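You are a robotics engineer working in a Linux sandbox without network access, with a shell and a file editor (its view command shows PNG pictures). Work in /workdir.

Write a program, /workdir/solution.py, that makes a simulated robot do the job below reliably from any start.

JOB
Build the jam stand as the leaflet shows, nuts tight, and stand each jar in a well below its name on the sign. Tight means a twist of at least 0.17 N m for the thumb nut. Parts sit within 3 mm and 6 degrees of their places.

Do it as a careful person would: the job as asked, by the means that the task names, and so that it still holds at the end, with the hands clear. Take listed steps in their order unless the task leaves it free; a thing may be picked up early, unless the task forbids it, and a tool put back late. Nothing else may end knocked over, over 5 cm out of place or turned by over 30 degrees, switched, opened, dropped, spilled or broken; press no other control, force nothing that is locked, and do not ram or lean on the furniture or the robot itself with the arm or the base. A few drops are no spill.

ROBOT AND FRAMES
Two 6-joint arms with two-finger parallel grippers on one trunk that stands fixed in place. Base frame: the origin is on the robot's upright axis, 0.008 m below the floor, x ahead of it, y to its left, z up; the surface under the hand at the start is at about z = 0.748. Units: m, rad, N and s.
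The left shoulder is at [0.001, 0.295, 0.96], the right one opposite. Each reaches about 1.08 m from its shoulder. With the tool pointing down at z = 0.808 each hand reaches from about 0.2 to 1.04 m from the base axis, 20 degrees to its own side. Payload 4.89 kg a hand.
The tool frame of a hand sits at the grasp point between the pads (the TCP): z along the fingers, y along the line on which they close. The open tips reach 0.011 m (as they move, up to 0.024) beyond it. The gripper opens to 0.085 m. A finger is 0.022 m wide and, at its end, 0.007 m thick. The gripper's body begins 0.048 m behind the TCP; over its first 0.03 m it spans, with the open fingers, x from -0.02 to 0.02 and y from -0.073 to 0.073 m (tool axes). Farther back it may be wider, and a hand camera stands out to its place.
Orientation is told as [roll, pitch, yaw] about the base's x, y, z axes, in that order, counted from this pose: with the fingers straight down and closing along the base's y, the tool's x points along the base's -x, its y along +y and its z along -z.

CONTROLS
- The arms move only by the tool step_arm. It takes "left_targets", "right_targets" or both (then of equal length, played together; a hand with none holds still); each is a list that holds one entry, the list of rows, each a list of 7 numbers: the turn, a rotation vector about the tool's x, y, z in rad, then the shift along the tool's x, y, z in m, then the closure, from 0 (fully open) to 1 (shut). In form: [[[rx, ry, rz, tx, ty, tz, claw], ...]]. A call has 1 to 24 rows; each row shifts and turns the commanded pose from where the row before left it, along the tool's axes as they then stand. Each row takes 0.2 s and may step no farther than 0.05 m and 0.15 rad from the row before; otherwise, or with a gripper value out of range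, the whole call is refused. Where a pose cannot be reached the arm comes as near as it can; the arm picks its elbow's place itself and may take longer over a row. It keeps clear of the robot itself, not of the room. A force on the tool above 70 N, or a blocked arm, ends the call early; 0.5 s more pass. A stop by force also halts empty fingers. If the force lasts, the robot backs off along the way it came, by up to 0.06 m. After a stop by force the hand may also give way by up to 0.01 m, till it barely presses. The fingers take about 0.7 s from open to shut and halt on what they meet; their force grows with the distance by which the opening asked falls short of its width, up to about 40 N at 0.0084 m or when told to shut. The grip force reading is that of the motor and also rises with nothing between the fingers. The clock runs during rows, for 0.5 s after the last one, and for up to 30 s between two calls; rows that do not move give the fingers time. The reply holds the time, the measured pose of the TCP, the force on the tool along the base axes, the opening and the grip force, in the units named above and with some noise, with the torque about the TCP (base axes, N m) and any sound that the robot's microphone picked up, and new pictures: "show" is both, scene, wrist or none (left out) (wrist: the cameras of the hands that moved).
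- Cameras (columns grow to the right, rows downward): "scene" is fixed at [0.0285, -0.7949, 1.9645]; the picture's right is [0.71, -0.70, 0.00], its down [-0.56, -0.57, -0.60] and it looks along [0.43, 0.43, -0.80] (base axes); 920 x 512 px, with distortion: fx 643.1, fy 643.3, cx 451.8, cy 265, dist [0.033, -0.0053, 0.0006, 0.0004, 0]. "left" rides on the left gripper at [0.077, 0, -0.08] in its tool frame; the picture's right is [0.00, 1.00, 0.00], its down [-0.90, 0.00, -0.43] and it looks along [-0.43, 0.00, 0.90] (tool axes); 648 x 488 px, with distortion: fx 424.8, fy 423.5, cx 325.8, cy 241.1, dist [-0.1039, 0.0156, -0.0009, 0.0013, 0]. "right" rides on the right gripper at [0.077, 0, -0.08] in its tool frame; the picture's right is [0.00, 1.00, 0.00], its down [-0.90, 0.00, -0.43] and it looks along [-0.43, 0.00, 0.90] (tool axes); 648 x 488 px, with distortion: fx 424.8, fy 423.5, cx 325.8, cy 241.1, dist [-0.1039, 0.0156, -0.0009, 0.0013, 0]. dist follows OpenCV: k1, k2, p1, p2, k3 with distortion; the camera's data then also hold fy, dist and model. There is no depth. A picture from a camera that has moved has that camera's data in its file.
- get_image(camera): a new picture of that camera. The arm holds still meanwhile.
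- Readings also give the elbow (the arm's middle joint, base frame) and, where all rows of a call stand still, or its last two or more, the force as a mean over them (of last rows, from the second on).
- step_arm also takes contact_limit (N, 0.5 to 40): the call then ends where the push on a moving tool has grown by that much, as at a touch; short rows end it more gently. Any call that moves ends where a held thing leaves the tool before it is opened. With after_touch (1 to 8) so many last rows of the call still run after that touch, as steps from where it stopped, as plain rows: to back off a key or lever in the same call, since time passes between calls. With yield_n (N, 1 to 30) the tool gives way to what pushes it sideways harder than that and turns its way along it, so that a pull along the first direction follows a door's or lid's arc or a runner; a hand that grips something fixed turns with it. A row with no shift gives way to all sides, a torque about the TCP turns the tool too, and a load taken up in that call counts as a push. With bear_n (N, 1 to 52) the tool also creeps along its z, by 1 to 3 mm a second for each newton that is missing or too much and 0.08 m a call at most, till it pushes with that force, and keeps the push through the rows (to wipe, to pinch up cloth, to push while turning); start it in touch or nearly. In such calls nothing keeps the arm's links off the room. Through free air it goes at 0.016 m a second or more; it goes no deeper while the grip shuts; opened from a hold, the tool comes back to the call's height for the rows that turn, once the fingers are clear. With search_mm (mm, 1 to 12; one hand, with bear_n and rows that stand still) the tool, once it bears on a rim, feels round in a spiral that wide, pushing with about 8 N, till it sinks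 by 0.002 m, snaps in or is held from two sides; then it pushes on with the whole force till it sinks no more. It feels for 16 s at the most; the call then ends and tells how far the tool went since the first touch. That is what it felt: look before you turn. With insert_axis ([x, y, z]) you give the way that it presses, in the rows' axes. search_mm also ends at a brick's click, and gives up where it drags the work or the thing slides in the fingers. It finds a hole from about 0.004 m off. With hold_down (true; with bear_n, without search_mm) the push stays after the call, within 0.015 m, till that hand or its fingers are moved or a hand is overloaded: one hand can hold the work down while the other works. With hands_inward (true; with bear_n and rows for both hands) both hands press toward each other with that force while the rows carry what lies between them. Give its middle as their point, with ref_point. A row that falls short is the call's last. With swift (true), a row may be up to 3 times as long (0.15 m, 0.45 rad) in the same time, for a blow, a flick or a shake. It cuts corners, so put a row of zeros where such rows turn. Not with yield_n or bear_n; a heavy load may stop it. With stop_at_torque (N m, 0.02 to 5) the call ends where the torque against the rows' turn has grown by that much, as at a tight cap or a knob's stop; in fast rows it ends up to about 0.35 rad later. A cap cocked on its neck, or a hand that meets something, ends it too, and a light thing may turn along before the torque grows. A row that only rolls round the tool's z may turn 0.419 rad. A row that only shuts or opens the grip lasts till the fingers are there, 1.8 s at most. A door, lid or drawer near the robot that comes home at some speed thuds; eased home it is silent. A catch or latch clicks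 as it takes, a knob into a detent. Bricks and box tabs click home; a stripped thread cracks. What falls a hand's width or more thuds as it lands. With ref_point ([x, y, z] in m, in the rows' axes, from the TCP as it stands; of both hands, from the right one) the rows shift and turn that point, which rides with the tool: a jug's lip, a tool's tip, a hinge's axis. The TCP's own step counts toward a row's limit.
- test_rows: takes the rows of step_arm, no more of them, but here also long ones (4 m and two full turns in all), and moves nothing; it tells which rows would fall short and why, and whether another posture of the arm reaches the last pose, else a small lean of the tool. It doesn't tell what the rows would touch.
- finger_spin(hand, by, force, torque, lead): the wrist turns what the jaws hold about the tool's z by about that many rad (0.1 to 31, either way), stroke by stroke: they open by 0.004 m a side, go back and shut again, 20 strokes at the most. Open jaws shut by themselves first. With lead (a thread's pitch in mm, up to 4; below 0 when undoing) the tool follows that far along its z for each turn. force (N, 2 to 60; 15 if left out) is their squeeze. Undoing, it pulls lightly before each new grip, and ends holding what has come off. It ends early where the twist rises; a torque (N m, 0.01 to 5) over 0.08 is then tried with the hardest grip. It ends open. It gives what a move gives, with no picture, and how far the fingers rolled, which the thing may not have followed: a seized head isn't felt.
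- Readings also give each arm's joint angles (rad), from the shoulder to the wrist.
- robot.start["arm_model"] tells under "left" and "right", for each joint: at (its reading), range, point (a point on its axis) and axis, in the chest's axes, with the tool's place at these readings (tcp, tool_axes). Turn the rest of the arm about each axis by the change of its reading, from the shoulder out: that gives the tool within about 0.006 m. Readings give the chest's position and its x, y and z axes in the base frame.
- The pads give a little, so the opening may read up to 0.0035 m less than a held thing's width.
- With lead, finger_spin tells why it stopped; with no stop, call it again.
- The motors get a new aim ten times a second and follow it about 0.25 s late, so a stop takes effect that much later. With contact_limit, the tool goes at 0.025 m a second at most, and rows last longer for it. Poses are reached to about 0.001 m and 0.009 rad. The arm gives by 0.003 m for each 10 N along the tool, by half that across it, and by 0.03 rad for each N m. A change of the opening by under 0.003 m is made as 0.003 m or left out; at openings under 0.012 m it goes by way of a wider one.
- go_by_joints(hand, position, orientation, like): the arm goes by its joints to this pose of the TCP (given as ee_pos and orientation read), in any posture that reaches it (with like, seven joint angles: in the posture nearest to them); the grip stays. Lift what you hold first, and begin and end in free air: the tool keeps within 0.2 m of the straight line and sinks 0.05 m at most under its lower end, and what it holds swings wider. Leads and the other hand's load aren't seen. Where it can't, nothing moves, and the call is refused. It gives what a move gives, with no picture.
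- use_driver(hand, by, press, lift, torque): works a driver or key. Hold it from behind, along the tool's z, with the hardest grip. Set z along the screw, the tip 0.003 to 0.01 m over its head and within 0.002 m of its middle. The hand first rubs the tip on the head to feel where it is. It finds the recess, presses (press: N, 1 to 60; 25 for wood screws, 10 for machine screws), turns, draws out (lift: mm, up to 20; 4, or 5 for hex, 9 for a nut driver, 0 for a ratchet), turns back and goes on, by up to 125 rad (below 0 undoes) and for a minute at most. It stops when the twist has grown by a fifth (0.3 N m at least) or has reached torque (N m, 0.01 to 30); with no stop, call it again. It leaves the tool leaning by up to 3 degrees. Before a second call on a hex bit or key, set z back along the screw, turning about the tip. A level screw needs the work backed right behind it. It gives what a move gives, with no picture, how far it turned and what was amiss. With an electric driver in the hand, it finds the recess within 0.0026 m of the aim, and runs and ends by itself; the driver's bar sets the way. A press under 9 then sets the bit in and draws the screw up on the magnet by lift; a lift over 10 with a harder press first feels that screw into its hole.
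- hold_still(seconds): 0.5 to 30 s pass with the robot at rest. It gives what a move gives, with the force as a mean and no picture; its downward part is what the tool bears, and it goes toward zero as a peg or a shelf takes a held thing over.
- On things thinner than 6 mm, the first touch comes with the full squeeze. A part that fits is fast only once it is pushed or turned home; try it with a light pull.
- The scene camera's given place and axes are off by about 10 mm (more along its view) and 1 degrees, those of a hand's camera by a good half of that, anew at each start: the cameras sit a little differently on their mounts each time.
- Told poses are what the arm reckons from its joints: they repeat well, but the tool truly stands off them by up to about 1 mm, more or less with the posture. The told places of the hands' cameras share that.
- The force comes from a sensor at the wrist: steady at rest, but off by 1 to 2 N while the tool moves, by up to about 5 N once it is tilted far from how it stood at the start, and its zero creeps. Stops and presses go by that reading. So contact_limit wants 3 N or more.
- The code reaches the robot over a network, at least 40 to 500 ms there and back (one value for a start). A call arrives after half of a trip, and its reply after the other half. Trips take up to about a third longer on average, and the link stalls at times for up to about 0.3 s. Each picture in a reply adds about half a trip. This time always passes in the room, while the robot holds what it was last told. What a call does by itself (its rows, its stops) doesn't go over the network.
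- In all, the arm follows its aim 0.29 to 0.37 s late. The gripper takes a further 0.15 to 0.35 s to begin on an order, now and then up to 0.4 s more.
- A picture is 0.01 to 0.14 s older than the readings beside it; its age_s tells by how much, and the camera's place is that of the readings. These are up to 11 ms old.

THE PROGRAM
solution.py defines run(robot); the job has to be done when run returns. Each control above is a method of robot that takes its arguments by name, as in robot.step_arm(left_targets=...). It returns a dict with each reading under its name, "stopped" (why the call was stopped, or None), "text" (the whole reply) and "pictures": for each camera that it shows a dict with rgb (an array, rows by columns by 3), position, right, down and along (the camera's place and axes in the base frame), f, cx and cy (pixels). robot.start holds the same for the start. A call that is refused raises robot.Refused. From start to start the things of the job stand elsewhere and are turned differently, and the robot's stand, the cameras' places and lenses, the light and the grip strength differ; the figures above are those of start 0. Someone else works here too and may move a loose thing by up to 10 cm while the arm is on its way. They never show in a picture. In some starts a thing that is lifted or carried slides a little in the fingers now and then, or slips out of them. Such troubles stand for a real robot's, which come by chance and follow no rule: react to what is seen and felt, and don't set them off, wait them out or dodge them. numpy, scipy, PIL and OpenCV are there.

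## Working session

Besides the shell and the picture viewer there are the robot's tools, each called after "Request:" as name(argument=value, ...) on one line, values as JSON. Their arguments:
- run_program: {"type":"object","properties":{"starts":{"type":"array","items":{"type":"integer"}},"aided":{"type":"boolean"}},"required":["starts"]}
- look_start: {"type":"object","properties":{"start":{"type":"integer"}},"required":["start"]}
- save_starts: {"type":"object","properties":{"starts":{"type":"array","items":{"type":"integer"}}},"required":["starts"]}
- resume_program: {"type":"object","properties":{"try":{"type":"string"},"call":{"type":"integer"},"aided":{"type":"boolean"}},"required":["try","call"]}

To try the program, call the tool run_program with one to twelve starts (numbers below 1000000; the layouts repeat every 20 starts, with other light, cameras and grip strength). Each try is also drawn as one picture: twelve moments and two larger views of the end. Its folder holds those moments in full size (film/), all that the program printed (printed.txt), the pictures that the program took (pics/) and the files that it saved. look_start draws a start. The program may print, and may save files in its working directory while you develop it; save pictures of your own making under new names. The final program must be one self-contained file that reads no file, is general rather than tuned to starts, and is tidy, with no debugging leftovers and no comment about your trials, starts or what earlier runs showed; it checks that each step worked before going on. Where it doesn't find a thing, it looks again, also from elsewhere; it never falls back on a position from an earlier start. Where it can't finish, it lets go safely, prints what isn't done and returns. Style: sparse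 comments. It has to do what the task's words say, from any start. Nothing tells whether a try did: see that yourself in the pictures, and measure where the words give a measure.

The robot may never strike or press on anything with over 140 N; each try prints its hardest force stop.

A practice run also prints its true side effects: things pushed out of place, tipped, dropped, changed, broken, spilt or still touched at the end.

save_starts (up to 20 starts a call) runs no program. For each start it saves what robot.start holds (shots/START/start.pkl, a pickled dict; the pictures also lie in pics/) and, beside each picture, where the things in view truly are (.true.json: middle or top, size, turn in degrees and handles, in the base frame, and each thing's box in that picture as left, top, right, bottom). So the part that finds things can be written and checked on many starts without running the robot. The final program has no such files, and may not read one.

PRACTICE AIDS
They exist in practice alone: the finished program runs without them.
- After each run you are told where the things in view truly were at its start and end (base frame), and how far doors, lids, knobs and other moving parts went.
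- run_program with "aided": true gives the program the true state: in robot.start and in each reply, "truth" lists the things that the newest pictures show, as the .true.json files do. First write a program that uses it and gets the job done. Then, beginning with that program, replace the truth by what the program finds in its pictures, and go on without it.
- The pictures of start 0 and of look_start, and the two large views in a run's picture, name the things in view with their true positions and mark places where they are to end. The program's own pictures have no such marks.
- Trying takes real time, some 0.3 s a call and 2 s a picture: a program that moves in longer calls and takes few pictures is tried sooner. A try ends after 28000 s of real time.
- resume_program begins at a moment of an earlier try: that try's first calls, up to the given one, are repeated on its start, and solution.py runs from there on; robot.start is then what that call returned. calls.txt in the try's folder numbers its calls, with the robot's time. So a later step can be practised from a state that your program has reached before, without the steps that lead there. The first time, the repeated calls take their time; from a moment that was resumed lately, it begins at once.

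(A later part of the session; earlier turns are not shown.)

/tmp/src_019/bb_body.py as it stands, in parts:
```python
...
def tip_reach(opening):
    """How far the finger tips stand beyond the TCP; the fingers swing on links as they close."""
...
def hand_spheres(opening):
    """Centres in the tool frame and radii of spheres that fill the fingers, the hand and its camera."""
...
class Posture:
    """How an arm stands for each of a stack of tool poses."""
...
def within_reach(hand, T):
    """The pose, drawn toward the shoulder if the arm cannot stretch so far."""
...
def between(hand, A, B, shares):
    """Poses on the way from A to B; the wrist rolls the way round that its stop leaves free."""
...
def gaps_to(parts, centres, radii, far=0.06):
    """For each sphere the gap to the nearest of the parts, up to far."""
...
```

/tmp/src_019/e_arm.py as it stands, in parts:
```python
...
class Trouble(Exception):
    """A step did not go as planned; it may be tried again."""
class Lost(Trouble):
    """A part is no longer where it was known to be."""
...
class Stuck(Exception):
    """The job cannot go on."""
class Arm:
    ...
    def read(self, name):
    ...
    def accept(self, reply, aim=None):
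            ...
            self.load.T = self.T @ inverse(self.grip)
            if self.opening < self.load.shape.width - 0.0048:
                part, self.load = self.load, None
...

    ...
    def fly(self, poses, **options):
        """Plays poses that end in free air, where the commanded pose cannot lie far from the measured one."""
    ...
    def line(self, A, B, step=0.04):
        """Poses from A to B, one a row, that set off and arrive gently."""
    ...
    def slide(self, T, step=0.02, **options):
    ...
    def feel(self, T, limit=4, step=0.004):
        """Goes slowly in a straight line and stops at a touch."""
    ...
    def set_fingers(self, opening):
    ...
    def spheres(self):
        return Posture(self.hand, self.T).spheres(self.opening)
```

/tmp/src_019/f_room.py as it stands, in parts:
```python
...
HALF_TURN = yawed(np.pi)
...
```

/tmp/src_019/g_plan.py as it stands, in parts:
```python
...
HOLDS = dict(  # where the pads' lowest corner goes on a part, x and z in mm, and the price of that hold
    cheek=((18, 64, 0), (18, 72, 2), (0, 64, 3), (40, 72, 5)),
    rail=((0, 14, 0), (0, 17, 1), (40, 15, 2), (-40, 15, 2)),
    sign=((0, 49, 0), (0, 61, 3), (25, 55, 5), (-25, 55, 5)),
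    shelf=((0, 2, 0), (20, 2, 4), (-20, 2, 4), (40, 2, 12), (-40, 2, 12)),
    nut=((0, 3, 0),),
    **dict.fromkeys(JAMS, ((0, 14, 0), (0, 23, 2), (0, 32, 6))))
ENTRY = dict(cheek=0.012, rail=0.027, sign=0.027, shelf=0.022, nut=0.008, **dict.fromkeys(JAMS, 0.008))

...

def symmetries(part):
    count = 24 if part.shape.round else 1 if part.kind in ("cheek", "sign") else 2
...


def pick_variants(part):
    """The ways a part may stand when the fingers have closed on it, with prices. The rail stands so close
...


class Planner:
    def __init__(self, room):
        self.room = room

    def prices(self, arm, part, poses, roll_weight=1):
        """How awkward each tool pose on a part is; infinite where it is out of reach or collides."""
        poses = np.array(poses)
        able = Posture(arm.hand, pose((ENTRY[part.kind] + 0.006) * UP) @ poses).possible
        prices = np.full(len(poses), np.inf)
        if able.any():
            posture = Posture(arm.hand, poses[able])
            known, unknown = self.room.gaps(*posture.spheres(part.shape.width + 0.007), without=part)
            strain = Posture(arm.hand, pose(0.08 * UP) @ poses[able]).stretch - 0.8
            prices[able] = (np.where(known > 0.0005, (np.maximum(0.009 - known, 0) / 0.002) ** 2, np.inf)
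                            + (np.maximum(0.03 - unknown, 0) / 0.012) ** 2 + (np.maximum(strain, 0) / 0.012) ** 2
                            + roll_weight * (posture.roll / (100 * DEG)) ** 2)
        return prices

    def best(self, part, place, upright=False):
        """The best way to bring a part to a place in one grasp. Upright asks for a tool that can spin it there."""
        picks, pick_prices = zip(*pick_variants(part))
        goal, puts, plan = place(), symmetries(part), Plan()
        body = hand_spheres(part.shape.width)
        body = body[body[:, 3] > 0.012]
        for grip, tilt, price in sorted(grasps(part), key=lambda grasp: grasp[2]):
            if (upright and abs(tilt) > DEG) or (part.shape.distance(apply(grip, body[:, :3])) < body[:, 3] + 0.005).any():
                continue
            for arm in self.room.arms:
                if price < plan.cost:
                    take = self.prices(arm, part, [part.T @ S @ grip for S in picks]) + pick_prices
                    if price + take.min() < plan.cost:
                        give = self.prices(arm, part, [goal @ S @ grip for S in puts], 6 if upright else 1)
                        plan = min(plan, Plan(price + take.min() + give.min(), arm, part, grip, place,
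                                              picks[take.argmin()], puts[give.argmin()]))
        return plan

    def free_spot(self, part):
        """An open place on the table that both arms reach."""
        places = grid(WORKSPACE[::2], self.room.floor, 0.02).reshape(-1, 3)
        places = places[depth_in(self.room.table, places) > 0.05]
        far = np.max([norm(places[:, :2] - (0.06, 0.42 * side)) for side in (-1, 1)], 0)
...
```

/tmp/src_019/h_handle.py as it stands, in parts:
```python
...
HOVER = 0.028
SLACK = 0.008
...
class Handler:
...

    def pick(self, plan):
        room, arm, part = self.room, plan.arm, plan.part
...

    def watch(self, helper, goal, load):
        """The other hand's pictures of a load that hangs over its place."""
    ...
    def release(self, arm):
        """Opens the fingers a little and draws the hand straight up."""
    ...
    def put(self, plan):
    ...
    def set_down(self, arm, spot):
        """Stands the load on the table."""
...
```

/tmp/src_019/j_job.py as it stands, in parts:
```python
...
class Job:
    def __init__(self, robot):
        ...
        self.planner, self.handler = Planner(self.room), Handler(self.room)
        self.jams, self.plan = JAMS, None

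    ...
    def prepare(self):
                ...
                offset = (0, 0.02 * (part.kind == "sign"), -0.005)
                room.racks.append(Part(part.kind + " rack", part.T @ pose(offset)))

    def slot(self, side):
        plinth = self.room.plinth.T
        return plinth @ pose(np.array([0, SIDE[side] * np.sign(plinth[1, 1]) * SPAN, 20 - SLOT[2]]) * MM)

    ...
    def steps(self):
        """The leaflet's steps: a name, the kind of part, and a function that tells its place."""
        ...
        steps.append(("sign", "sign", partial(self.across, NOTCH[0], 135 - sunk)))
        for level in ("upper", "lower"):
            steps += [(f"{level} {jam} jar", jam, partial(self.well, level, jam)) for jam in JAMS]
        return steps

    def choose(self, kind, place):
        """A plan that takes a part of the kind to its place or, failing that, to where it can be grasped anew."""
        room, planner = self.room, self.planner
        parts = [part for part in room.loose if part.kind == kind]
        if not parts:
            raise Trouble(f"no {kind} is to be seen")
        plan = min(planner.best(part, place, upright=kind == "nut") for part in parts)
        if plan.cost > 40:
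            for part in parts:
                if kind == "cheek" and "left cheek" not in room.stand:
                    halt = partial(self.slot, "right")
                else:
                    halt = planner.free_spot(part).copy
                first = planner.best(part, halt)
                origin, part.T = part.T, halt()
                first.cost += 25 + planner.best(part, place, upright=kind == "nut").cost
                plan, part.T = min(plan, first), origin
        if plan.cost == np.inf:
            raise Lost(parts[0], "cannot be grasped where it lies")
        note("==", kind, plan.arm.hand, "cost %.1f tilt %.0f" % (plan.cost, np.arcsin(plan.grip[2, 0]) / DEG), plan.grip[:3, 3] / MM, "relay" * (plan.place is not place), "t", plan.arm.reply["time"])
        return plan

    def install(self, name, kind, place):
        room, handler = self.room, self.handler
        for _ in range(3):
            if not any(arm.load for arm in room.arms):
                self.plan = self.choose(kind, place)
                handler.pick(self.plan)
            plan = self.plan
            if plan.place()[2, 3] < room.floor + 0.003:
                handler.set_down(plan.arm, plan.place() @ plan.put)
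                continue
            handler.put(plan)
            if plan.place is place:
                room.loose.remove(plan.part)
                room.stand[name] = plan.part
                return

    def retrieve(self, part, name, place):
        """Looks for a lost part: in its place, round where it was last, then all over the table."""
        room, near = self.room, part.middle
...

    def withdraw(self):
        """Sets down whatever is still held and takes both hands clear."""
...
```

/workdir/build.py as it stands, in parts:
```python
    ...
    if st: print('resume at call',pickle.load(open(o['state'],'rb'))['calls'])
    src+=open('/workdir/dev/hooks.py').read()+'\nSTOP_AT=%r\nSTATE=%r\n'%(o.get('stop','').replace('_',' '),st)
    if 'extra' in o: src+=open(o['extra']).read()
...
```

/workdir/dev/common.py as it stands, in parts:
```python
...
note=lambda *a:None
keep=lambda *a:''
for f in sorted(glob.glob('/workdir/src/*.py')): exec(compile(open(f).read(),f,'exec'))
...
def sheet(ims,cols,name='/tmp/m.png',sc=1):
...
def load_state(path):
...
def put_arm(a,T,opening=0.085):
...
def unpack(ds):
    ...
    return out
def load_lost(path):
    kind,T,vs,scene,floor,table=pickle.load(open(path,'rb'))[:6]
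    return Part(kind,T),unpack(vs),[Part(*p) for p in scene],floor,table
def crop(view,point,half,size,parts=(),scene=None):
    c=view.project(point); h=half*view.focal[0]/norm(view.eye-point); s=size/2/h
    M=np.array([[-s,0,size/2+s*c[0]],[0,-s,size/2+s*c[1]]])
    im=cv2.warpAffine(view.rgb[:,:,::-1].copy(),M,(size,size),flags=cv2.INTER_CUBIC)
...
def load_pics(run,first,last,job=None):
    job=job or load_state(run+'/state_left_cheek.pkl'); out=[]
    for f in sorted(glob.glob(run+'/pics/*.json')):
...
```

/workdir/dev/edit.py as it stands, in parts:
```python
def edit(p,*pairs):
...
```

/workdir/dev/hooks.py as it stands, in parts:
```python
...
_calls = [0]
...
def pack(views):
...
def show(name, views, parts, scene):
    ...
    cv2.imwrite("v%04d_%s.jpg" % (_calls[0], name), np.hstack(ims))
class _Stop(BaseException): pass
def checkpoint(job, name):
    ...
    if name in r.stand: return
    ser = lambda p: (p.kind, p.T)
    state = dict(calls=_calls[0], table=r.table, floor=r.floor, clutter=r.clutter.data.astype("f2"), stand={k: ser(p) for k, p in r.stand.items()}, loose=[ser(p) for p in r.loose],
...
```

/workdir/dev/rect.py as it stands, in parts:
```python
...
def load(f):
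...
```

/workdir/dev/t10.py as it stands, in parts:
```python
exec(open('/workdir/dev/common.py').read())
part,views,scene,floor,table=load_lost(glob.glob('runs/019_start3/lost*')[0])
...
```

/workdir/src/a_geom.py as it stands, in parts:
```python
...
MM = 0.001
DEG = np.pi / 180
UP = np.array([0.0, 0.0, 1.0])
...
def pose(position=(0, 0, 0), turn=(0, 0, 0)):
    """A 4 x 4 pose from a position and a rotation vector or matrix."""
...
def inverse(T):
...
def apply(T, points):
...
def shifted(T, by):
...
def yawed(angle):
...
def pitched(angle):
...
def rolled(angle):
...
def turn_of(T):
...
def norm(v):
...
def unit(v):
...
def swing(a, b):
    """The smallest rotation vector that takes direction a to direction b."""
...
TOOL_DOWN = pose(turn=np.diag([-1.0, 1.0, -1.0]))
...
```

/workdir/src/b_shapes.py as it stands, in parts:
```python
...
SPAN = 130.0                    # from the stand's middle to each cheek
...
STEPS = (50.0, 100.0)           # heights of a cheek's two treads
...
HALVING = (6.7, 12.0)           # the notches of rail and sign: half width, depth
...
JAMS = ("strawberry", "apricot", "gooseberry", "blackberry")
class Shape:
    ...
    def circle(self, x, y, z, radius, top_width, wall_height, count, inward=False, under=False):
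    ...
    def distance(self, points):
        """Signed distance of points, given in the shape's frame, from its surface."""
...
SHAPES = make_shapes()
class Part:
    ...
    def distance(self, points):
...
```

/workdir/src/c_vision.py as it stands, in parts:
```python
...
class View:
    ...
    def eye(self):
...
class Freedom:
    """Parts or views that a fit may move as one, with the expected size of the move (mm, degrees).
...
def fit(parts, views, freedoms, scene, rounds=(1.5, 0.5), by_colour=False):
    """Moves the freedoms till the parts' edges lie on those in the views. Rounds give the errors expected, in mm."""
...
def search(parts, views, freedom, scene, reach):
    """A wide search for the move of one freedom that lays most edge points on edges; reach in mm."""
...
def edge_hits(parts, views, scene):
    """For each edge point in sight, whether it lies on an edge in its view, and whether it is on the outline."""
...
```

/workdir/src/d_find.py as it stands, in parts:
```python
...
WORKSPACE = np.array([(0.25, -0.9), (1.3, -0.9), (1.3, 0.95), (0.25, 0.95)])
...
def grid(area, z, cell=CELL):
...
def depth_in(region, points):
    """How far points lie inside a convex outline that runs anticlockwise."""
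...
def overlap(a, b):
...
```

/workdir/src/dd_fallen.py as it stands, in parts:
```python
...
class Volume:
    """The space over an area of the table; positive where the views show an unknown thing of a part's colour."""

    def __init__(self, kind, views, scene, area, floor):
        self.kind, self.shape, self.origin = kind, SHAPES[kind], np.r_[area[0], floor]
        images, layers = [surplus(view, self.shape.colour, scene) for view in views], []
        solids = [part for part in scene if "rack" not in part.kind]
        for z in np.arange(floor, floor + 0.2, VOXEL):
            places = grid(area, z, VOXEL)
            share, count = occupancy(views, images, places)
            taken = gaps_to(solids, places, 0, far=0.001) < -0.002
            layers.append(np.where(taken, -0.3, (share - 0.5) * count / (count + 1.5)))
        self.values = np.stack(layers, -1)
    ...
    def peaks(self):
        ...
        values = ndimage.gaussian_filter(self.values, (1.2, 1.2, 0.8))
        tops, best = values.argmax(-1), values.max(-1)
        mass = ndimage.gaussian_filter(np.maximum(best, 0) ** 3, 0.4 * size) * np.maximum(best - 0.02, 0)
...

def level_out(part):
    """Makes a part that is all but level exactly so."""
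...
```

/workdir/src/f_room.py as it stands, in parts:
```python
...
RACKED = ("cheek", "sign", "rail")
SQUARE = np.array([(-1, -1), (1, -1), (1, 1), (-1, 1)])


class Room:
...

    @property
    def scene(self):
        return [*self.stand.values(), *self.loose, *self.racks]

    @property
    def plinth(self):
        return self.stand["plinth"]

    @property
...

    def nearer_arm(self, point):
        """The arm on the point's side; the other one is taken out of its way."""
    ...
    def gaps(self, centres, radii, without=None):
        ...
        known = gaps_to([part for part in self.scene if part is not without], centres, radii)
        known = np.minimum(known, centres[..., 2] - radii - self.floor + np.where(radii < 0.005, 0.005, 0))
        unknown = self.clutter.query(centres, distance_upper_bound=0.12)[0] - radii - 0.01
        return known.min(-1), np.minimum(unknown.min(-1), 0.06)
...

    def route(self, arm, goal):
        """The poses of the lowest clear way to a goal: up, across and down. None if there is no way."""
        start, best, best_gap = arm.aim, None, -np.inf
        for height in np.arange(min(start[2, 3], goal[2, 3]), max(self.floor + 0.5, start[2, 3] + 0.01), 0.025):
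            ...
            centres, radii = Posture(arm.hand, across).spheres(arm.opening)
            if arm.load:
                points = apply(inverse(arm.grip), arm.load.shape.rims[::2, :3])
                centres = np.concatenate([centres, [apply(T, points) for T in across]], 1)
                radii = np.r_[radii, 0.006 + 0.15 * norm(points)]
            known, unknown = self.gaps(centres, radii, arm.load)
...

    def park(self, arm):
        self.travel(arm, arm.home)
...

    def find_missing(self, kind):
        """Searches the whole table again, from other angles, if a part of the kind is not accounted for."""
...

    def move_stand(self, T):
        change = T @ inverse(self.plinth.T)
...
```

View /tmp/m.png

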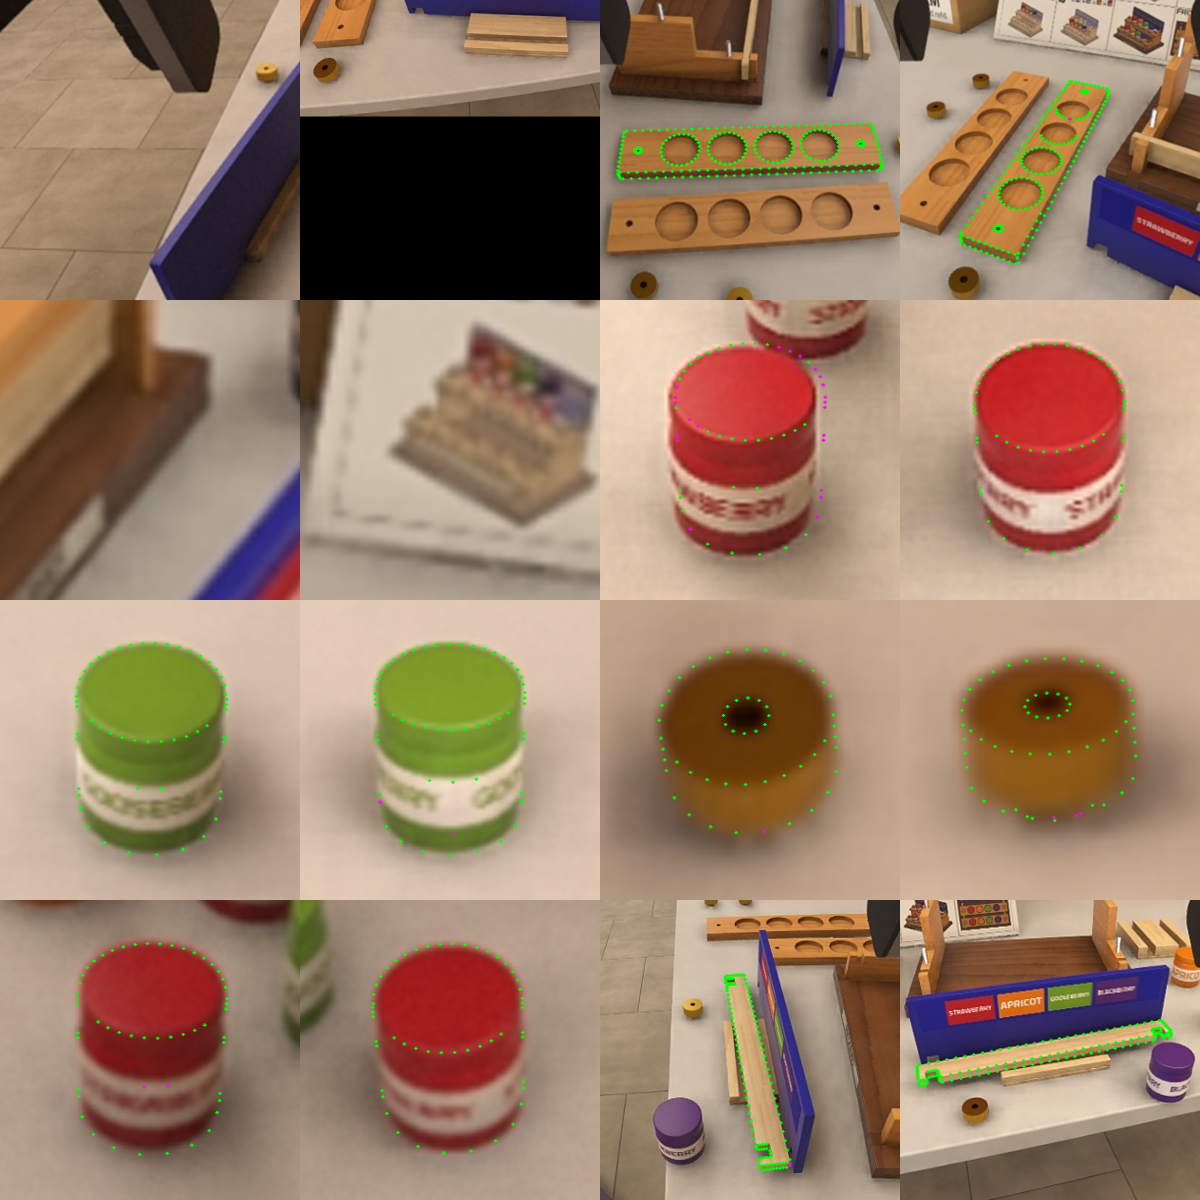

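```bash
cd /workdir && python - <<'E'
exec(open('dev/edit.py').read())
edit('src/dd_fallen.py',
('''    """The space over an area of the table; positive where the views show an unknown thing of a part's colour."""

    def __init__(self, kind, views, scene, area, floor):
        self.kind, self.shape, self.origin = kind, SHAPES[kind], np.r_[area[0], floor]
        images, layers = [surplus(view, self.shape.colour, scene) for view in views], []
        solids = [part for part in scene if "rack" not in part.kind]
        for z in np.arange(floor, floor + 0.2, VOXEL):
            places = grid(area, z, VOXEL)
            share, count = occupancy(views, images, places)
            taken = gaps_to(solids, places, 0, far=0.001) < -0.002
''','''    """The space over the table near a point; positive where the views show an unknown thing of a part's colour."""

    def __init__(self, kind, views, room, near, reach):
        area = np.clip(near[:2] + reach * np.array([[-1], [1]]), room.table.min(0) - 0.1, room.table.max(0) + 0.1)
        self.kind, self.shape, self.origin = kind, SHAPES[kind], np.r_[area[0], room.floor]
        images, layers = [surplus(view, self.shape.colour, room.scene) for view in views], []
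        ground = grid(area, room.floor, VOXEL)
        self.open = (depth_in(room.table, ground) > 0) & (room.clutter.query(ground + 0.06 * UP)[0] > 0.015)
        for places in (ground + z * UP for z in np.arange(0, 0.18, VOXEL)):
            share, count = occupancy(views, images, places)
            taken = gaps_to(room.parts, places, 0, far=0.001) < -0.002
            count *= depth_in(room.table, ground) > -0.005
'''),
('tops, best = values.argmax(-1), values.max(-1)','tops, best = values.argmax(-1), values.max(-1) * self.open'),
(('def level_out(',None),'''def level_out(part, views, scene):
    """Makes a part that is all but level exactly so."""
    up = part.T[2, :3]
    axis = up * (abs(up) == abs(up).max())
    if part.shape.round and not axis[2]:
        axis = up * (1, 1, 0)
    turn = swing(unit(axis), up)
    if norm(turn * levers(part.shape)) < 0.002:
        part.T = part.T @ pose(part.shape.middle, turn) @ pose(-part.shape.middle)
        search([part], views, resting([part], 1.5, 1, 0.3), scene, 5)
        fit([part], views, [resting([part], 2, 2, 1)], scene)


def find_fallen(kind, views, room, near):
    """The part of a kind, not yet in the room's scene, that lies near a point; or None."""
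    volume, scene = Volume(kind, views, room, near, 2 * SHAPES[kind].radius + 0.02), room.scene
    best, most = None, 0
    for part in itertools.islice(volume.guesses(next(volume.peaks(), near)), 40):
        for shift in (4, 2):
            search([part], views, tumbling(part, shift), scene, 3 * shift)
            fit([part], views, [tumbling(part, 4)], scene)
        hits = edge_hits([part], views, scene)[0]
        support = (hits - 0.5).sum() * min(1, colour_share(part, views, scene)[0] / 0.7)
        if support > most and all(overlap(part, other) < 0.25 for other in room.parts):
            best, most = part, support
            note("  fallen", kind, part.middle.round(3).tolist(), part.T[2, :3], "%.0f %.2f" % (support, evidence(part, views, scene)))
    if best is None or evidence(best, views, scene) < 0.55:
        return None
    level_out(best, views, scene)
    if kind == "sign":
        if sum(view.eye - best.middle for view in views) @ best.T[:3, 1] < 0:
            best.T = best.T @ HALF_TURN
        if not read_sign(best, views, scene):
            best.T = best.T @ HALF_TURN
    return best
'''))

edit('src/f_room.py',
('''SQUARE = np.array([(-1, -1), (1, -1), (1, 1), (-1, 1)])
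''','''SQUARE = np.array([(-1, -1), (1, -1), (1, 1), (-1, 1)])
SIZES = np.array([0.005, 0.013, 0.023, 0.05])       # classes of the spheres' radii
'''),
('''    @property
    def scene(self):
        return [*self.stand.values(), *self.loose, *self.racks]
''','''    @property
    def parts(self):
        return [*self.stand.values(), *self.loose]

    @property
    def scene(self):
        return self.parts + self.racks
'''),
(('    @property\n    def floors','    def nearer_arm'),''),
('''        known = np.minimum(known, centres[..., 2] - radii - self.floor + np.where(radii < 0.005, 0.005, 0))
''','''        height = centres[..., 2] - radii - self.floor
        known = np.minimum(known, height + 0.005 * ((radii < 0.005) & (height > 0)))
'''),
(('    def route(','    def park('),'''    def clearance(self, arm, poses, slack):
        """The least gap that the arm and its load keep on a way."""
        centres, radii = arm.swept(poses, slack)
        known, unknown = self.gaps(centres, radii, arm.load)
        crowding = unknown.min() - min(unknown[0], unknown[-1], 0.024)
        return min(known.min(), self.gap_to_other(arm, centres, radii).min(), 0.028 + crowding / 4)

    def route(self, arm, goal):
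        """The poses of the lowest clear way to a goal: up, across and down. None if there is no way."""
        start, best, best_gap = arm.aim, None, 0.004
        for height in np.arange(min(start[2, 3], goal[2, 3]), max(self.floor + 0.5, start[2, 3] + 0.01), 0.025):
            A, B = (shifted(T, max(0, height - T[2, 3]) * UP) for T in (start, goal))
            across = [within_reach(arm.hand, A), *arm.line(A, B)]
            gap = self.clearance(arm, across, 0.15)
            if gap > best_gap + 0.001:
                best, best_gap = arm.line(start, A) + across[1:] + arm.line(B, goal), gap
            if best_gap > 0.025:
                break
        return best

    def relief(self, without):
        """For each size of sphere a map of the height that it has to keep above."""
        heights = np.full(grid(WORKSPACE[::2], 0, VOXEL).shape[:2], self.floor + 0.009, np.float32)
        for part in self.scene:
            for polygon, top in outlines(part, lambda points: (points[:, 1::-1] - WORKSPACE[0, ::-1]) / VOXEL):
                if part is not without:
                    heights = np.maximum(heights, cv2.fillConvexPoly(0 * heights, polygon, top + 0.02))
        widths = 2 * np.ceil((SIZES + 0.01) / VOXEL).astype(int) + 1
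        return np.array([cv2.dilate(heights, cv2.getStructuringElement(cv2.MORPH_ELLIPSE, (w, w))) for w in widths])

    def low_route(self, arm, goal):
        """The poses of a slow way that keeps a load low over the table, round things rather than over them,
        and off the table's edge. None if there is no such way."""
        start, relief, rng = arm.aim, self.relief(arm.load), np.random.default_rng(0)
        shares = np.r_[0, np.linspace(0, 1, 1 + len(arm.line(start, goal, 0.014))), 1]
        straight = np.array(between(arm.hand, start, goal, shares))
        places, (centres, radii) = straight[:, :3, 3], arm.swept(straight, 0.06)
        waves = np.sin(np.pi * np.outer(shares, (1, 2, 3))) / (1, 2, 3) * (0.05 + norm(places[-1] - places[0]))
        hang = places[:, None, 2] - centres[..., 2] + radii
        tracks = []
        for size in np.linspace(0, 0.35, 500):
            detour = waves @ rng.normal(0, size, (3, 2))
            cells = np.rint((centres[..., :2] + detour[:, None] - WORKSPACE[0]) / VOXEL).astype(int)
            x, y = np.moveaxis(np.clip(cells, 0, np.subtract(relief.shape[1:], 1)), -1, 0)
            z = np.maximum((relief[np.digitize(radii, SIZES[:-1]), x, y] + hang).max(1), places[:, 2] * (shares % 1 == 0))
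            z = ndimage.grey_closing(ndimage.maximum_filter1d(z, 3), 5)
            track = np.vstack([places[0], np.c_[places[:, :2] + detour, z][1:-1], places[-1]])
            risk = 0.02 + track[:, 2] - hang.max(1) - self.floor + 2 * np.maximum(0.08 - depth_in(self.table, track), 0)
            tracks.append((norm(np.diff(track, axis=0)) @ (risk[1:] + risk[:-1]), track))
        for _, track in sorted(tracks, key=lambda entry: entry[0])[:120:4]:
            corners = [within_reach(arm.hand, pose(place, T[:3, :3])) for place, T in zip(track, straight)]
            if self.clearance(arm, corners[1:-1], 0.06) > 0.008 and self.clear_of_clutter(arm, corners[1:-1]):
                return [T for A, B in zip(corners, corners[1:]) for T in between(
                    arm.hand, A, B, np.linspace(0, 1, 2 + int(norm(B[:3, 3] - A[:3, 3]) / 0.021))[1:])]
        return None

    def travel(self, arm, goal):
        if norm(arm.T - goal).max() < 0.02 and norm(arm.T[:3, 3] - goal[:3, 3]) < 0.005:
            return
        poses = (arm.load and self.low_route(arm, goal)) or self.route(arm, goal)
        if poses is None:
            raise Trouble(f"there is no clear way for the {arm.hand} arm")
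        if arm.fly(poses) or norm(arm.T[:3, 3] - poses[-1][:3, 3]) > 0.015:
            note(arm.reply["text"][-500:])
            raise Trouble(f"the {arm.hand} arm was stopped on its way")

'''),
(('    def find_missing','    def move_stand'),'''    def look_over(self, point, distance):
        """Pictures of a place from above and from three sides."""
        arm = self.nearer_arm(point)
        return self.look_round(arm, [(point, -arm.side * heading * DEG, slant * DEG, distance)
                                     for heading, slant in ((20, 8), (100, 38), (10, 42), (-70, 35))])

    def recover(self, kind, views, near, reach):
        """Takes a close look wherever the views hint at a missing part, till it is found."""
        for peak in itertools.islice(Volume(kind, views, self, near, reach).peaks(), 3):
            close = self.look_over(peak, 0.19 + 1.5 * SHAPES[kind].radius)
            part = find_fallen(kind, close or views, self, peak)
            note(dump("close", Part(kind, pose(peak)), close, self, part))
            if part:
                self.loose.append(part)
                return

    def find_missing(self, kind):
        """Searches the whole table again, from other angles, if a part of the kind is not accounted for."""
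        missing = KIT[kind] - sum(part.kind == kind for part in self.parts)
        if missing:
            self.sweeps += 1
            views = self.sweep((0, -12, 12)[self.sweeps % 3] * DEG)
            for _ in range(missing):
                self.recover(kind, views, self.plinth.middle, 1.0)

'''))
edit('src/f_room.py',
(('    def clearance(','    def route('),'''    def clearance(self, arm, poses, slack):
        """The least gap that the arm and its load keep on a way, and by how much they close in on the clutter."""
        centres, radii = arm.swept(poses, slack)
        known, unknown = self.gaps(centres, radii, arm.load)
        crowding = min(unknown[0], unknown[-1], 0.024) - unknown.min()
        return min(known.min(), self.gap_to_other(arm, centres, radii).min()), crowding

'''),
('arm.aim, None, 0.004','arm.aim, None, -np.inf'),
('''            gap = self.clearance(arm, across, 0.15)
            if gap > best_gap + 0.001:''','''            known, crowding = self.clearance(arm, across, 0.15)
            gap = min(known, 0.028 - crowding / 3)
            if known > 0.005 and gap > best_gap + 0.001:'''),
('''            if self.clearance(arm, corners[1:-1], 0.06) > 0.008 and self.clear_of_clutter(arm, corners[1:-1]):''',
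'''            known, crowding = self.clearance(arm, corners[1:-1], 0.06)
            if known > 0.008 and crowding < 0.008:'''))

edit('src/e_arm.py',
('self.load.shape.width - 0.0048','span(self.load, self.grip) - 0.0048'),
('''        return Posture(self.hand, self.T).spheres(self.opening)''','''        return Posture(self.hand, self.T).spheres(self.opening)

    def swept(self, poses, slack):
        """The spheres of arm and load at each pose; the load's grow by a share of their distance from the fingers."""
        centres, radii = Posture(self.hand, poses).spheres(self.opening)
        if self.load:
            points = apply(inverse(self.grip), self.load.shape.rims[::2, :3])
            centres = np.concatenate([centres, [apply(T, points) for T in poses]], 1)
            radii = np.r_[radii, slack * (0.04 + norm(points))]
        return centres, radii'''))

edit('src/g_plan.py',
('    nut=((0, 3, 0),),','    nut=((0, 3, 0), (5, 1.5, 15), (-5, 1.5, 15)),'),
(('ENTRY = dict','def symmetries'),'''EDGE_HOLDS = dict(  # where the fingers can span a part that lies on its side: x, lower and upper z, in mm
    cheek=[(x, 0, STEPS[0]) for x in (-33, -78)],
    rail=[(x, 0, 26) for x in (-80, -45, 0, 45, 80)],
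    sign=[(x, HALVING[1], 85) for x in (-SPAN, SPAN)],
    shelf=[(x, 0, 14) for x in (-54, 54)])
ENTRY = dict(cheek=0.012, rail=0.027, sign=0.027, shelf=0.022, nut=0.008, **dict.fromkeys(JAMS, 0.008))
BACK = pose((0, 0, -0.11))


class Plan:
    """An arm, its tool's pose on a part, where the part goes, and how it is turned when picked and when put.
    With a sequel, the place is in the air and the other arm carries on from there."""

    def __init__(self, cost=np.inf, arm=None, part=None, grip=None, place=None, pick=None, put=None, sequel=None):
        self.cost, self.arm, self.part, self.grip = cost, arm, part, grip
        self.place, self.pick, self.put, self.sequel = place, pick, put, sequel

    def __lt__(self, other):
        return self.cost < other.cost


def pinches(width, holds, tilts, flips):
    """Tool poses that come down z and close across y, each with its price."""
    pads = pose((0, 0, 0.011 - tip_reach(width)))
    for (x, z, price), tilt, flip in itertools.product(holds, np.multiply(tilts, DEG), flips):
        middle = np.array([x, 0, z + 11 * (np.cos(tilt) + abs(np.sin(tilt)))]) * MM
        yield pose(middle) @ pitched(tilt) @ yawed(flip) @ TOOL_DOWN @ pads, price + (tilt / (18 * DEG)) ** 2


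def top_grasps(part, tilts=range(-48, 49, 8)):
    body = hand_spheres(part.shape.width)
    body = body[body[:, 3] > 0.012]
    flips = (0, np.pi) if part.kind in ("cheek", "sign") else (0,)
    return [(grip, price) for grip, price in pinches(part.shape.width, HOLDS[part.kind], tilts, flips)
            if (part.shape.distance(apply(grip, body[:, :3])) > body[:, 3] + 0.005).all()]


def bottom_grasps(part):
    over = pose(2 * part.shape.middle) @ rolled(np.pi)
    return [(over @ grip, price) for grip, price in top_grasps(part) if part.kind != "cheek"]


def edge_grasps(part):
    grasps, depth = [], part.shape.high[1] / MM - min(part.shape.width / MM - 1.7, 25)
    for (x, low, high), side in itertools.product(EDGE_HOLDS[part.kind], (-1, 1)):
        face = pose((0, 0, (low + high) / 2 * MM)) @ rolled(side * np.pi / 2)
        tilts = [45 * np.sign(x)] if part.kind == "sign" else range(-45, 46, 15)
        grasps += [(face @ grip, price)
                   for grip, price in pinches((high - low) * MM, [(x, depth, 6 + abs(x) / 30)], tilts, (0, np.pi))]
    return grasps


def span(part, grip):
    """How wide the part is between the pads."""
    if abs(grip[2, 1]) < 0.7:
        return part.shape.width
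    _, low, high = EDGE_HOLDS[part.kind][0]
    return (high - low) * MM


'''),
(('class Planner','    def free_spot'),'''class Planner:
    def __init__(self, room):
        self.room = room

    def prices(self, arm, part, poses, width, roll_weight=1):
        """How awkward each tool pose on a part is; infinite where it is out of reach or collides."""
        poses = np.array(poses)
        able = Posture(arm.hand, pose((ENTRY[part.kind] + 0.006) * UP) @ poses).possible & (poses[:, 2, 2] < -0.35)
        prices = np.full(len(poses), np.inf)
        if able.any():
            posture = Posture(arm.hand, poses[able])
            known, unknown = self.room.gaps(*posture.spheres(width + 0.007), without=part)
            strain = Posture(arm.hand, pose(0.08 * UP) @ poses[able]).stretch - 0.8
            prices[able] = (np.where(known > 0.0005, (np.maximum(0.009 - known, 0) / 0.002) ** 2, np.inf)
                            + (np.maximum(0.03 - unknown, 0) / 0.012) ** 2 + (np.maximum(strain, 0) / 0.012) ** 2
                            + roll_weight * (posture.roll / (100 * DEG)) ** 2)
        return prices

    def direct(self, part, place, grasps, rest=np.eye(4), roll_weight=1):
        """The best way to bring a part to a place in one of the grasps."""
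        picks, pick_prices = zip(*pick_variants(part))
        goal, puts, plan = place(), [S @ rest for S in symmetries(part)], Plan()
        for (grip, price), arm in itertools.product(sorted(grasps, key=lambda grasp: grasp[1]), self.room.arms):
            if price < plan.cost:
                take = self.prices(arm, part, [part.T @ S @ grip for S in picks], part.shape.width) + pick_prices
                if price + take.min() < plan.cost:
                    give = self.prices(arm, part, [goal @ S @ grip for S in puts], part.shape.width, roll_weight)
                    plan = min(plan, Plan(price + take.min() + give.min(), arm, part, grip, place,
                                          picks[take.argmin()], puts[give.argmin()]))
        return plan

    def meeting(self, part, giver, first, second):
        """The best pose, and its price, for a part that both hands hold from above, the giver with the first grip."""
        room, (across, down) = self.room, unit(np.array([first[:3, 2] - second[:3, 2], first[:3, 2] + second[:3, 2]]))
        frame = pose((first + second)[:3, 3] / 2, np.array([np.cross(down, across), across, -down]).T)
        places = np.array(list(itertools.product(np.arange(0.5, 0.95, 0.08), np.arange(-0.3, 0.31, 0.1),
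                                                 room.floor + np.array([0.08, 0.13, 0.19, 0.26, 0.33]))))
        poses = np.array([pose(place) @ yawed(yaw * DEG) for place in places[depth_in(room.table, places) > 0.1]
                          for yaw in 90 * (1 + giver.side) + np.arange(-60, 61, 20)]) @ inverse(frame)
        cost = 60 * (poses @ frame)[:, 2, 3] - 60 * room.floor
        points = part.shape.rims[::6, :3] @ poses[:, :3, :3].swapaxes(1, 2) + poses[:, None, :3, 3]
        cost[np.minimum(*room.gaps(points, np.array(0.03), part)) < 0] = np.inf
        for arm, grip in ((giver, first), (room.other(giver), second), (room.other(giver), second @ BACK)):
            cost[~Posture(arm.hand, poses @ grip).possible] = np.inf
            cost[cost < np.inf] += 3 * self.prices(arm, part, poses[cost < np.inf] @ grip, span(part, grip))
        return poses[cost.argmin()], cost.min()

    def handover(self, part, place):
        """The best way for one hand to lift a fallen part, and for the other to take it on to a place."""
        pairs, puts, grasps = [], symmetries(part), top_grasps(part)
        firsts = edge_grasps(part) + [(S @ grip, price) for grip, price in grasps + bottom_grasps(part) for S in puts]
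        for giver, taker in itertools.permutations(self.room.arms):
            takes = [(price + self.prices(giver, part, [part.T @ grip], span(part, grip))[0], grip)
                     for grip, price in firsts]
            takes = sorted((take for take in takes if take[0] < np.inf), key=lambda take: take[0])[:12]
            for grip, price in grasps if takes else ():
                give = price + self.prices(taker, part, [place() @ S @ grip for S in puts], part.shape.width)
                for (cost, first), pick in itertools.product(takes if give.min() < np.inf else (), puts):
                    apart = first[:3, 2] @ (pick @ grip)[:3, 2]
                    if -0.45 < apart < 0.45 and hands_gap(part, first, pick @ grip) > 0.012:
                        sequel = Plan(0, taker, part, grip, place, pick, puts[give.argmin()])
                        pairs.append(Plan(cost + give.min(), giver, part, first, None, np.eye(4), None, sequel))
        pairs = sorted(pairs)[:60:4]
        for plan in pairs:
            T, price = self.meeting(part, plan.arm, plan.grip, plan.sequel.pick @ plan.sequel.grip)
            plan.place, plan.cost = T.copy, plan.cost + price + 20
        return min(pairs, default=Plan())

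    def toward(self, part, place, halt=None):
        """The best plan that takes a part to its place or, failing that, to where it can be grasped anew."""
        def onward():
            if part.kind == "nut":
                return self.direct(part, place, top_grasps(part, [0])[:1], roll_weight=6)
            return self.direct(part, place, top_grasps(part))

        plans = [onward()]
        if plans[0].cost > 40:
            halt = halt or self.free_spot(part).copy
            first = self.direct(part, halt, top_grasps(part))
            if first.cost > 40 and part.shape.round:
                first = min(first, self.direct(part, halt, bottom_grasps(part), on_its_side(part.shape)))
            elif first.cost > 40:
                plans.append(self.handover(part, place))
                first = min(first, self.handover(part, halt))
            origin, part.T = part.T, halt()
            first.cost += 25 + onward().cost
            plans, part.T = plans + [first], origin
        return min(plans)

    def make_room(self, part, place):
        """A plan that moves a neighbour aside which keeps the hands from a part."""
        plans = [Plan()]
        for other in sorted(self.room.loose, key=lambda other: part.distance(apply(other.T, other.shape.core)).min())[1:4]:
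            spot = self.free_spot(other)
            plan = self.direct(other, spot.copy, top_grasps(other))
            origin, other.T = other.T, spot
            plan.cost += self.toward(part, place).cost
            plans, other.T = plans + [plan], origin
        return min(plans)

'''),
('''def pick_variants(part):''','''def on_its_side(shape):
    return pose(shape.high[1] * UP) @ pitched(np.pi / 2) @ pose(-shape.middle)


def pick_variants(part):'''))

edit('src/h_handle.py',
(('    def pick(','    def watch('),'''    def grasp(self, plan, way):
        """Brings the open fingers round the part, from the direction given, and shuts them on it."""
        arm, part = plan.arm, plan.part
        goal = part.T @ plan.pick @ plan.grip
        arm.slide(shifted(goal, 0.05 * way))
        if arm.feel(goal, 6) and (arm.T - goal)[:3, 3] @ way > 0.003:
            raise Lost(part, "or something beside it was in the fingers' way")
        arm.set_fingers(0)
        note("  closed", arm.opening, arm.wrench, arm.read("grip_force"))
        if abs(arm.opening - span(part, plan.grip) + 0.001) > 0.0035:
            raise Lost(part, "was not between the fingers")
        grip, across = inverse(part.T @ plan.pick) @ arm.T, plan.grip[:3, 1]
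        centred = grip[:3, 3] - across * ((grip - plan.grip)[:3, 3] @ across)
        arm.load, arm.grip = part, pose(centred, swing(grip[:3, 1], across)) @ pose(turn=grip[:3, :3])

    def pick(self, plan):
        room, arm, part = self.room, plan.arm, plan.part
        room.park(room.other(arm))
        arm.set_fingers(span(part, plan.grip) + SLACK)
        across = (part.T @ plan.pick @ plan.grip)[:3, 1]
        way = unit(UP - across[2] * across)
        room.travel(arm, shifted(part.T @ plan.pick @ plan.grip, 0.07 * way))
        before, views = part.T, [arm.look()]
        score = settle(part, views, room.scene, rise=0.2)
        note("pick", part.kind, arm.hand, "evidence %.2f" % score, (part.T - before)[:3, 3] / MM)
        if score < 0.5 or norm(part.T[:3, 3] - before[:3, 3]) > 0.007:
            note(show("moved", views, [part], room.scene))
            raise Lost(part, "is not where it was")
        for other in room.loose:
            if is_gone(other, views, room.scene):
                note(show("gone", views, [other], room.scene))
                raise Lost(other, "has been moved")
        self.grasp(plan, way)
        axis = (part.T @ plan.pick)[:3, 2]
        lift = (0.025 if part.kind in RACKED else 0.014) * (axis if axis[2] > 0.97 else UP)
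        if arm.feel(shifted(arm.aim, lift), 15):
            raise Lost(part, "did not come free")

    def hand_over(self, plan):
        room, part, giver, sequel = self.room, plan.part, plan.arm, plan.sequel
        room.travel(giver, plan.place() @ plan.grip)
        sequel.arm.set_fingers(part.shape.width + 2.5 * SLACK)
        room.travel(sequel.arm, part.T @ sequel.pick @ sequel.grip @ BACK)
        views, pads = [room.look(arm) for arm in room.arms], giver.T @ pose((0, 0, 0.016))
        search([part], views, Freedom([part], (2, 1, 2), (1, 4, 1), pads), room.scene, 25)
        fit([part], views, [Freedom([part], 2, 2, pads)], room.scene, (2, 1, 0.5))
        note("  handover slid", (giver.grip @ inverse(giver.T) @ part.T)[:3, 3] / MM, turn_of(giver.grip @ inverse(giver.T) @ part.T) / DEG, evidence(part, views, room.scene))
        note(show("handover", views, [part], room.scene))
        if evidence(part, views, room.scene) < 0.5:
            raise Trouble(f"the {part.kind} cannot be made out in the {giver.hand} hand")
        self.grasp(sequel, -(part.T @ sequel.pick @ sequel.grip)[:3, 2])
        giver.load = None
        giver.set_fingers(giver.opening + 1.5 * SLACK)
        giver.slide(giver.aim @ BACK)

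'''),
('''        if arm.load:
            arm.load = None
            arm.set_fingers(arm.opening + SLACK)
''','''        if arm.claw == 1:
            arm.load = None
            arm.set_fingers(arm.opening + SLACK)
'''))

edit('src/j_job.py',
('''        for level in ("upper", "lower"):
            steps += [(f"{level} {jam} jar", jam, partial(self.well, level, jam)) for jam in JAMS]
''','''        for level, jams in zip(("upper", "lower"), self.jar_order):
            steps += [(f"{level} {jam} jar", jam, partial(self.well, level, jam)) for jam in jams]
'''),
('self.jams, self.plan = JAMS, None','self.jams, self.jar_order, self.plan = JAMS, (JAMS, JAMS), None'),
('''part.T @ pose(offset)))
''','''part.T @ pose(offset)))
        ways = {jam: sorted(norm(part.middle - room.plinth.middle) for part in room.loose if part.kind == jam)
                for jam in JAMS}
        self.jar_order = [sorted(JAMS, key=lambda jam: ways[jam][turn:]) for turn in (0, 1)]
'''),
(('    def choose(','    def withdraw('),'''    def choose(self, kind, place):
        """The next move toward getting a part of the kind to its place. A part that has strayed goes first."""
        room, planner = self.room, self.planner
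        parts = [part for part in room.loose if part.kind == kind]
        if not parts:
            raise Trouble(f"no {kind} is to be seen")
        halt = partial(self.slot, "right") if kind == "cheek" and "left cheek" not in room.stand else None
        plans = [plan for plan in (planner.toward(part, place, halt) for part in parts) if plan.cost < np.inf]
        if plans:
            plan = min(plans, key=lambda p: (not p.part.strayed, p.cost + 30 * norm(p.part.middle - place()[:3, 3])))
        else:
            plan = planner.make_room(parts[0], place)
        if plan.cost == np.inf:
            raise Lost(parts[0], "cannot be grasped where it lies")
        note("==", plan.part.kind, plan.arm.hand, "cost %.1f tilt %.0f" % (plan.cost, np.arcsin(plan.grip[2, 0]) / DEG), plan.grip[:3, 3] / MM, "handover" if plan.sequel else "relay" * (plan.place is not place), "t", plan.arm.reply["time"])
        return plan

    def install(self, name, kind, place):
        room, handler = self.room, self.handler
        for _ in range(5):
            if not any(arm.load for arm in room.arms):
                note(checkpoint(self, "%s %d" % (name, _calls[0])) if any(p.strayed for p in room.loose) else None)
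                self.plan = self.choose(kind, place)
                handler.pick(self.plan)
            if self.plan.sequel:
                handler.hand_over(self.plan)
                self.plan = self.plan.sequel
            plan = self.plan
            if plan.place()[2, 3] < room.floor + 0.003:
                handler.set_down(plan.arm, plan.place() @ plan.put)
                continue
            handler.put(plan)
            if plan.place is place:
                room.loose.remove(plan.part)
                room.stand[name] = plan.part
                return

    def retrieve(self, part, name, kind, place):
        """Looks round for a part that was lost, and for any other that it has disturbed."""
        room, near = self.room, part.middle
        for arm in room.arms:
            if norm(arm.T[:3, 3] - near) < 0.2:
                self.handler.release(arm)
        room.loose.remove(part)
        views = room.look_over(np.r_[near[:2], room.floor + 0.03], 0.44)
        note(dump("lost", part, views, room))
        if views and part.kind == kind != "nut" and norm((near - place()[:3, 3])[:2]) < 0.03:
            if room.seated(part, place(), views):
                room.stand[name] = part
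                return
        gone = [other for other in room.loose if is_gone(other, views, room.scene)]
        room.loose = [other for other in room.loose if other not in gone]
        for missing in [part, *gone]:
            room.recover(missing.kind, views, near, 0.35)

    def complete(self, name, kind, place):
        """Carries out one step, and tries again where it goes wrong."""
        room, lost = self.room, None
        for _ in range(8):
            try:
                if lost in room.loose:
                    self.retrieve(lost, name, kind, place)
                room.find_missing(kind)
                if name not in room.stand:
                    self.install(name, kind, place)
            except (Trouble, self.robot.Refused) as trouble:
                print(f"{name}: {trouble}")
                note("!!", name, trouble)
                lost = getattr(trouble, "part", None)
            if name in room.stand:
                return
        raise Stuck(f"the {name} could not be fitted")

'''))
edit('dev/hooks.py',
('''class _Stop(''','''def dump(name, part, views, room, found=None):
    keep("%s_%d" % (name, _calls[0]), (part.kind, part.T, pack(views), [(p.kind, p.T) for p in room.scene if p is not part], room.floor, room.table, room.clutter.data.astype("f2")))
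    if found: note("  found", _calls[0], found.kind, found.middle.round(3).tolist(), found.T[2, :3], "%.2f" % evidence(found, views, room.scene))
class _Stop('''),
('ser = lambda p: (p.kind, p.T)','ser = lambda p: (p.kind, p.T, p.strayed)'))
edit('dev/common.py',
(('def load_lost','def crop'),'''def load_lost(path):
    kind,T,vs,scene,floor,table,*cl=pickle.load(open(path,'rb'))
    r=load_state(sorted(glob.glob(path.rsplit('/',1)[0]+'/state_*'))[0]).room
    ps=[Part(*p) for p in scene]; r.stand=dict(plinth=ps[0]); r.loose=[p for p in ps[1:] if 'rack' not in p.kind]; r.racks=[p for p in ps if 'rack' in p.kind]
    return Part(kind,T),unpack(vs),r
'''),("keep=lambda *a:''","keep=dump=checkpoint=show=lambda *a:None\n_calls=[0]"))
E
cat > dev/t11.py <<'E'
exec(open('/workdir/dev/common.py').read())
if '-v' in sys.argv: note=print
ims=[]
for f in [a for a in sys.argv[1:] if a[0]!='-']:
    part,views,r=load_lost(f); t=time.time(); scene=r.scene
    pk=[part.T[:3,3]] if 'close' in f else list(itertools.islice(Volume(part.kind,views,r,part.middle,0.35).peaks(),3)); t1=time.time()
    p=find_fallen(part.kind,views,r,pk[0]) if pk else None
    print(f[5:],part.kind,np.array(pk).round(2).tolist(),p and (p.middle.round(4).tolist(),p.T[2,:3].round(2).tolist(),float(round(evidence(p,views,scene),2))),'%.1f %.1f'%(t1-t,time.time()-t1))
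    ims+=[crop(v,p.middle if p else pk[0] if pk else part.middle,part.shape.radius*(1.2 if p else 2),280,[p] if p else [],scene) for v in ((views*4)[:4] if '-4' in sys.argv else views[1:3])]
sheet(ims,4)
E
cat > dev/t12.py <<'E'
# low routes drawn from above
exec(open('/workdir/dev/common.py').read())
ims=[]
for run in sys.argv[1:]:
    im=None; out=[]
    for name,kind,_ in load_state(run+'/state_left_cheek.pkl').steps():
        try: job=load_state(run+'/state_%s.pkl'%name.replace(' ','_'))
        except FileNotFoundError: break
        r=job.room; place=[s[2] for s in job.steps() if s[0]==name][0]
        px=lambda p:((np.array([0.8,1.15])-p[...,1::-1])/0.0025)
        if im is None:
            im=np.full((320,640,3),255,np.uint8); cv2.polylines(im,[px(r.table).astype(np.int32)],True,(0,0,0))
            for p in r.scene:
                for poly,_ in outlines(p,px): cv2.polylines(im,[poly],True,(120,120,120))
        for a in r.arms: put_arm(a,a.home)
        t=time.time(); plan=job.choose(kind,place); a,p=plan.arm,plan.part; t1=time.time()
        put_arm(a,shifted(p.T@plan.pick@plan.grip,(0.025 if kind in RACKED else .014)*UP),p.shape.width); a.load,a.grip=p,plan.grip
        poses=r.low_route(a,shifted(plan.place()@plan.put@a.grip,(ENTRY[kind]+HOVER)*UP))
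        out.append('%s %s %.1f/%.1f'%(kind[:3],poses and len(poses),t1-t,time.time()-t1))
        for T in poses or []:
            q=(T@inverse(a.grip))[:3,3]; h=np.clip((q[2]-r.floor)/0.12,0,1)
            cv2.circle(im,tuple(px(q).astype(int).tolist()),2,(0,int(200*(1-h)),int(255*h)),-1)
    print(out); ims.append(im)
sheet(ims,2)
E
python dev/t12.py runs/019_start{4,6,5,3}
```

```text
['che 33 0.2/0.2', 'che 27 0.0/0.2', 'rai 37 0.2/0.2', 'she 32 0.0/0.2', 'nut 32 0.0/0.2', 'nut 48 0.0/0.2', 'she 51 0.0/0.3', 'nut 28 0.0/0.2', 'nut 48 0.0/0.2', 'sig 33 0.1/0.2', 'str 37 0.1/0.2', 'apr 48 0.3/0.2', 'goo 41 0.3/0.2', 'bla 40 0.2/0.2', 'str 21 0.1/0.1', 'apr 45 0.2/0.3', 'goo 37 0.3/0.2', 'bla 54 0.1/0.3']
['che 32 0.1/0.2', 'che 18 0.0/0.2', 'rai 24 0.0/0.2', 'she 42 0.0/0.2', 'nut 16 0.1/0.1', 'nut 42 0.1/0.2', 'she 47 0.0/0.3', 'nut 21 0.0/0.1', 'nut 39 0.0/0.2', 'sig 28 0.1/0.2', 'str 46 0.1/0.2', 'apr 47 0.2/0.2', 'goo 40 0.2/0.2', 'bla 26 0.3/0.1', 'str 37 0.1/0.2', 'apr 35 0.1/0.2', 'goo 37 0.1/0.2', 'bla 45 0.0/0.2']
['che 33 0.1/0.2', 'che 19 0.0/0.2', 'rai 20 0.2/0.1', 'she 28 0.0/0.2', 'nut 28 0.1/0.1', 'nut 50 0.2/0.2', 'she 40 0.0/0.2', 'nut 28 0.2/0.2', 'nut 33 0.1/0.2', 'sig 29 0.0/0.2', 'str 61 0.1/0.2', 'apr 40 0.2/0.2', 'goo 37 0.2/0.2', 'bla 32 0.2/0.1', 'str 50 0.0/0.2', 'apr 51 0.1/0.2', 'goo 45 0.1/0.2', 'bla 35 0.1/0.2']
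['che 29 0.1/0.2', 'che 11 0.0/0.1', 'rai 21 0.3/0.1', 'she 38 0.0/0.2', 'nut 25 0.1/0.1', 'nut 56 0.0/0.2', 'she 31 0.0/0.2', 'nut 39 0.0/0.2', 'nut 28 0.1/0.2', 'sig 26 0.1/0.2', 'str 44 0.1/0.2', 'apr 43 0.3/0.2', 'goo 35 0.2/0.1', 'bla 32 0.2/0.1', 'str 40 0.1/0.2', 'apr 59 0.1/0.2', 'goo 29 0.1/0.1', 'bla 37 0.1/0.1']
```

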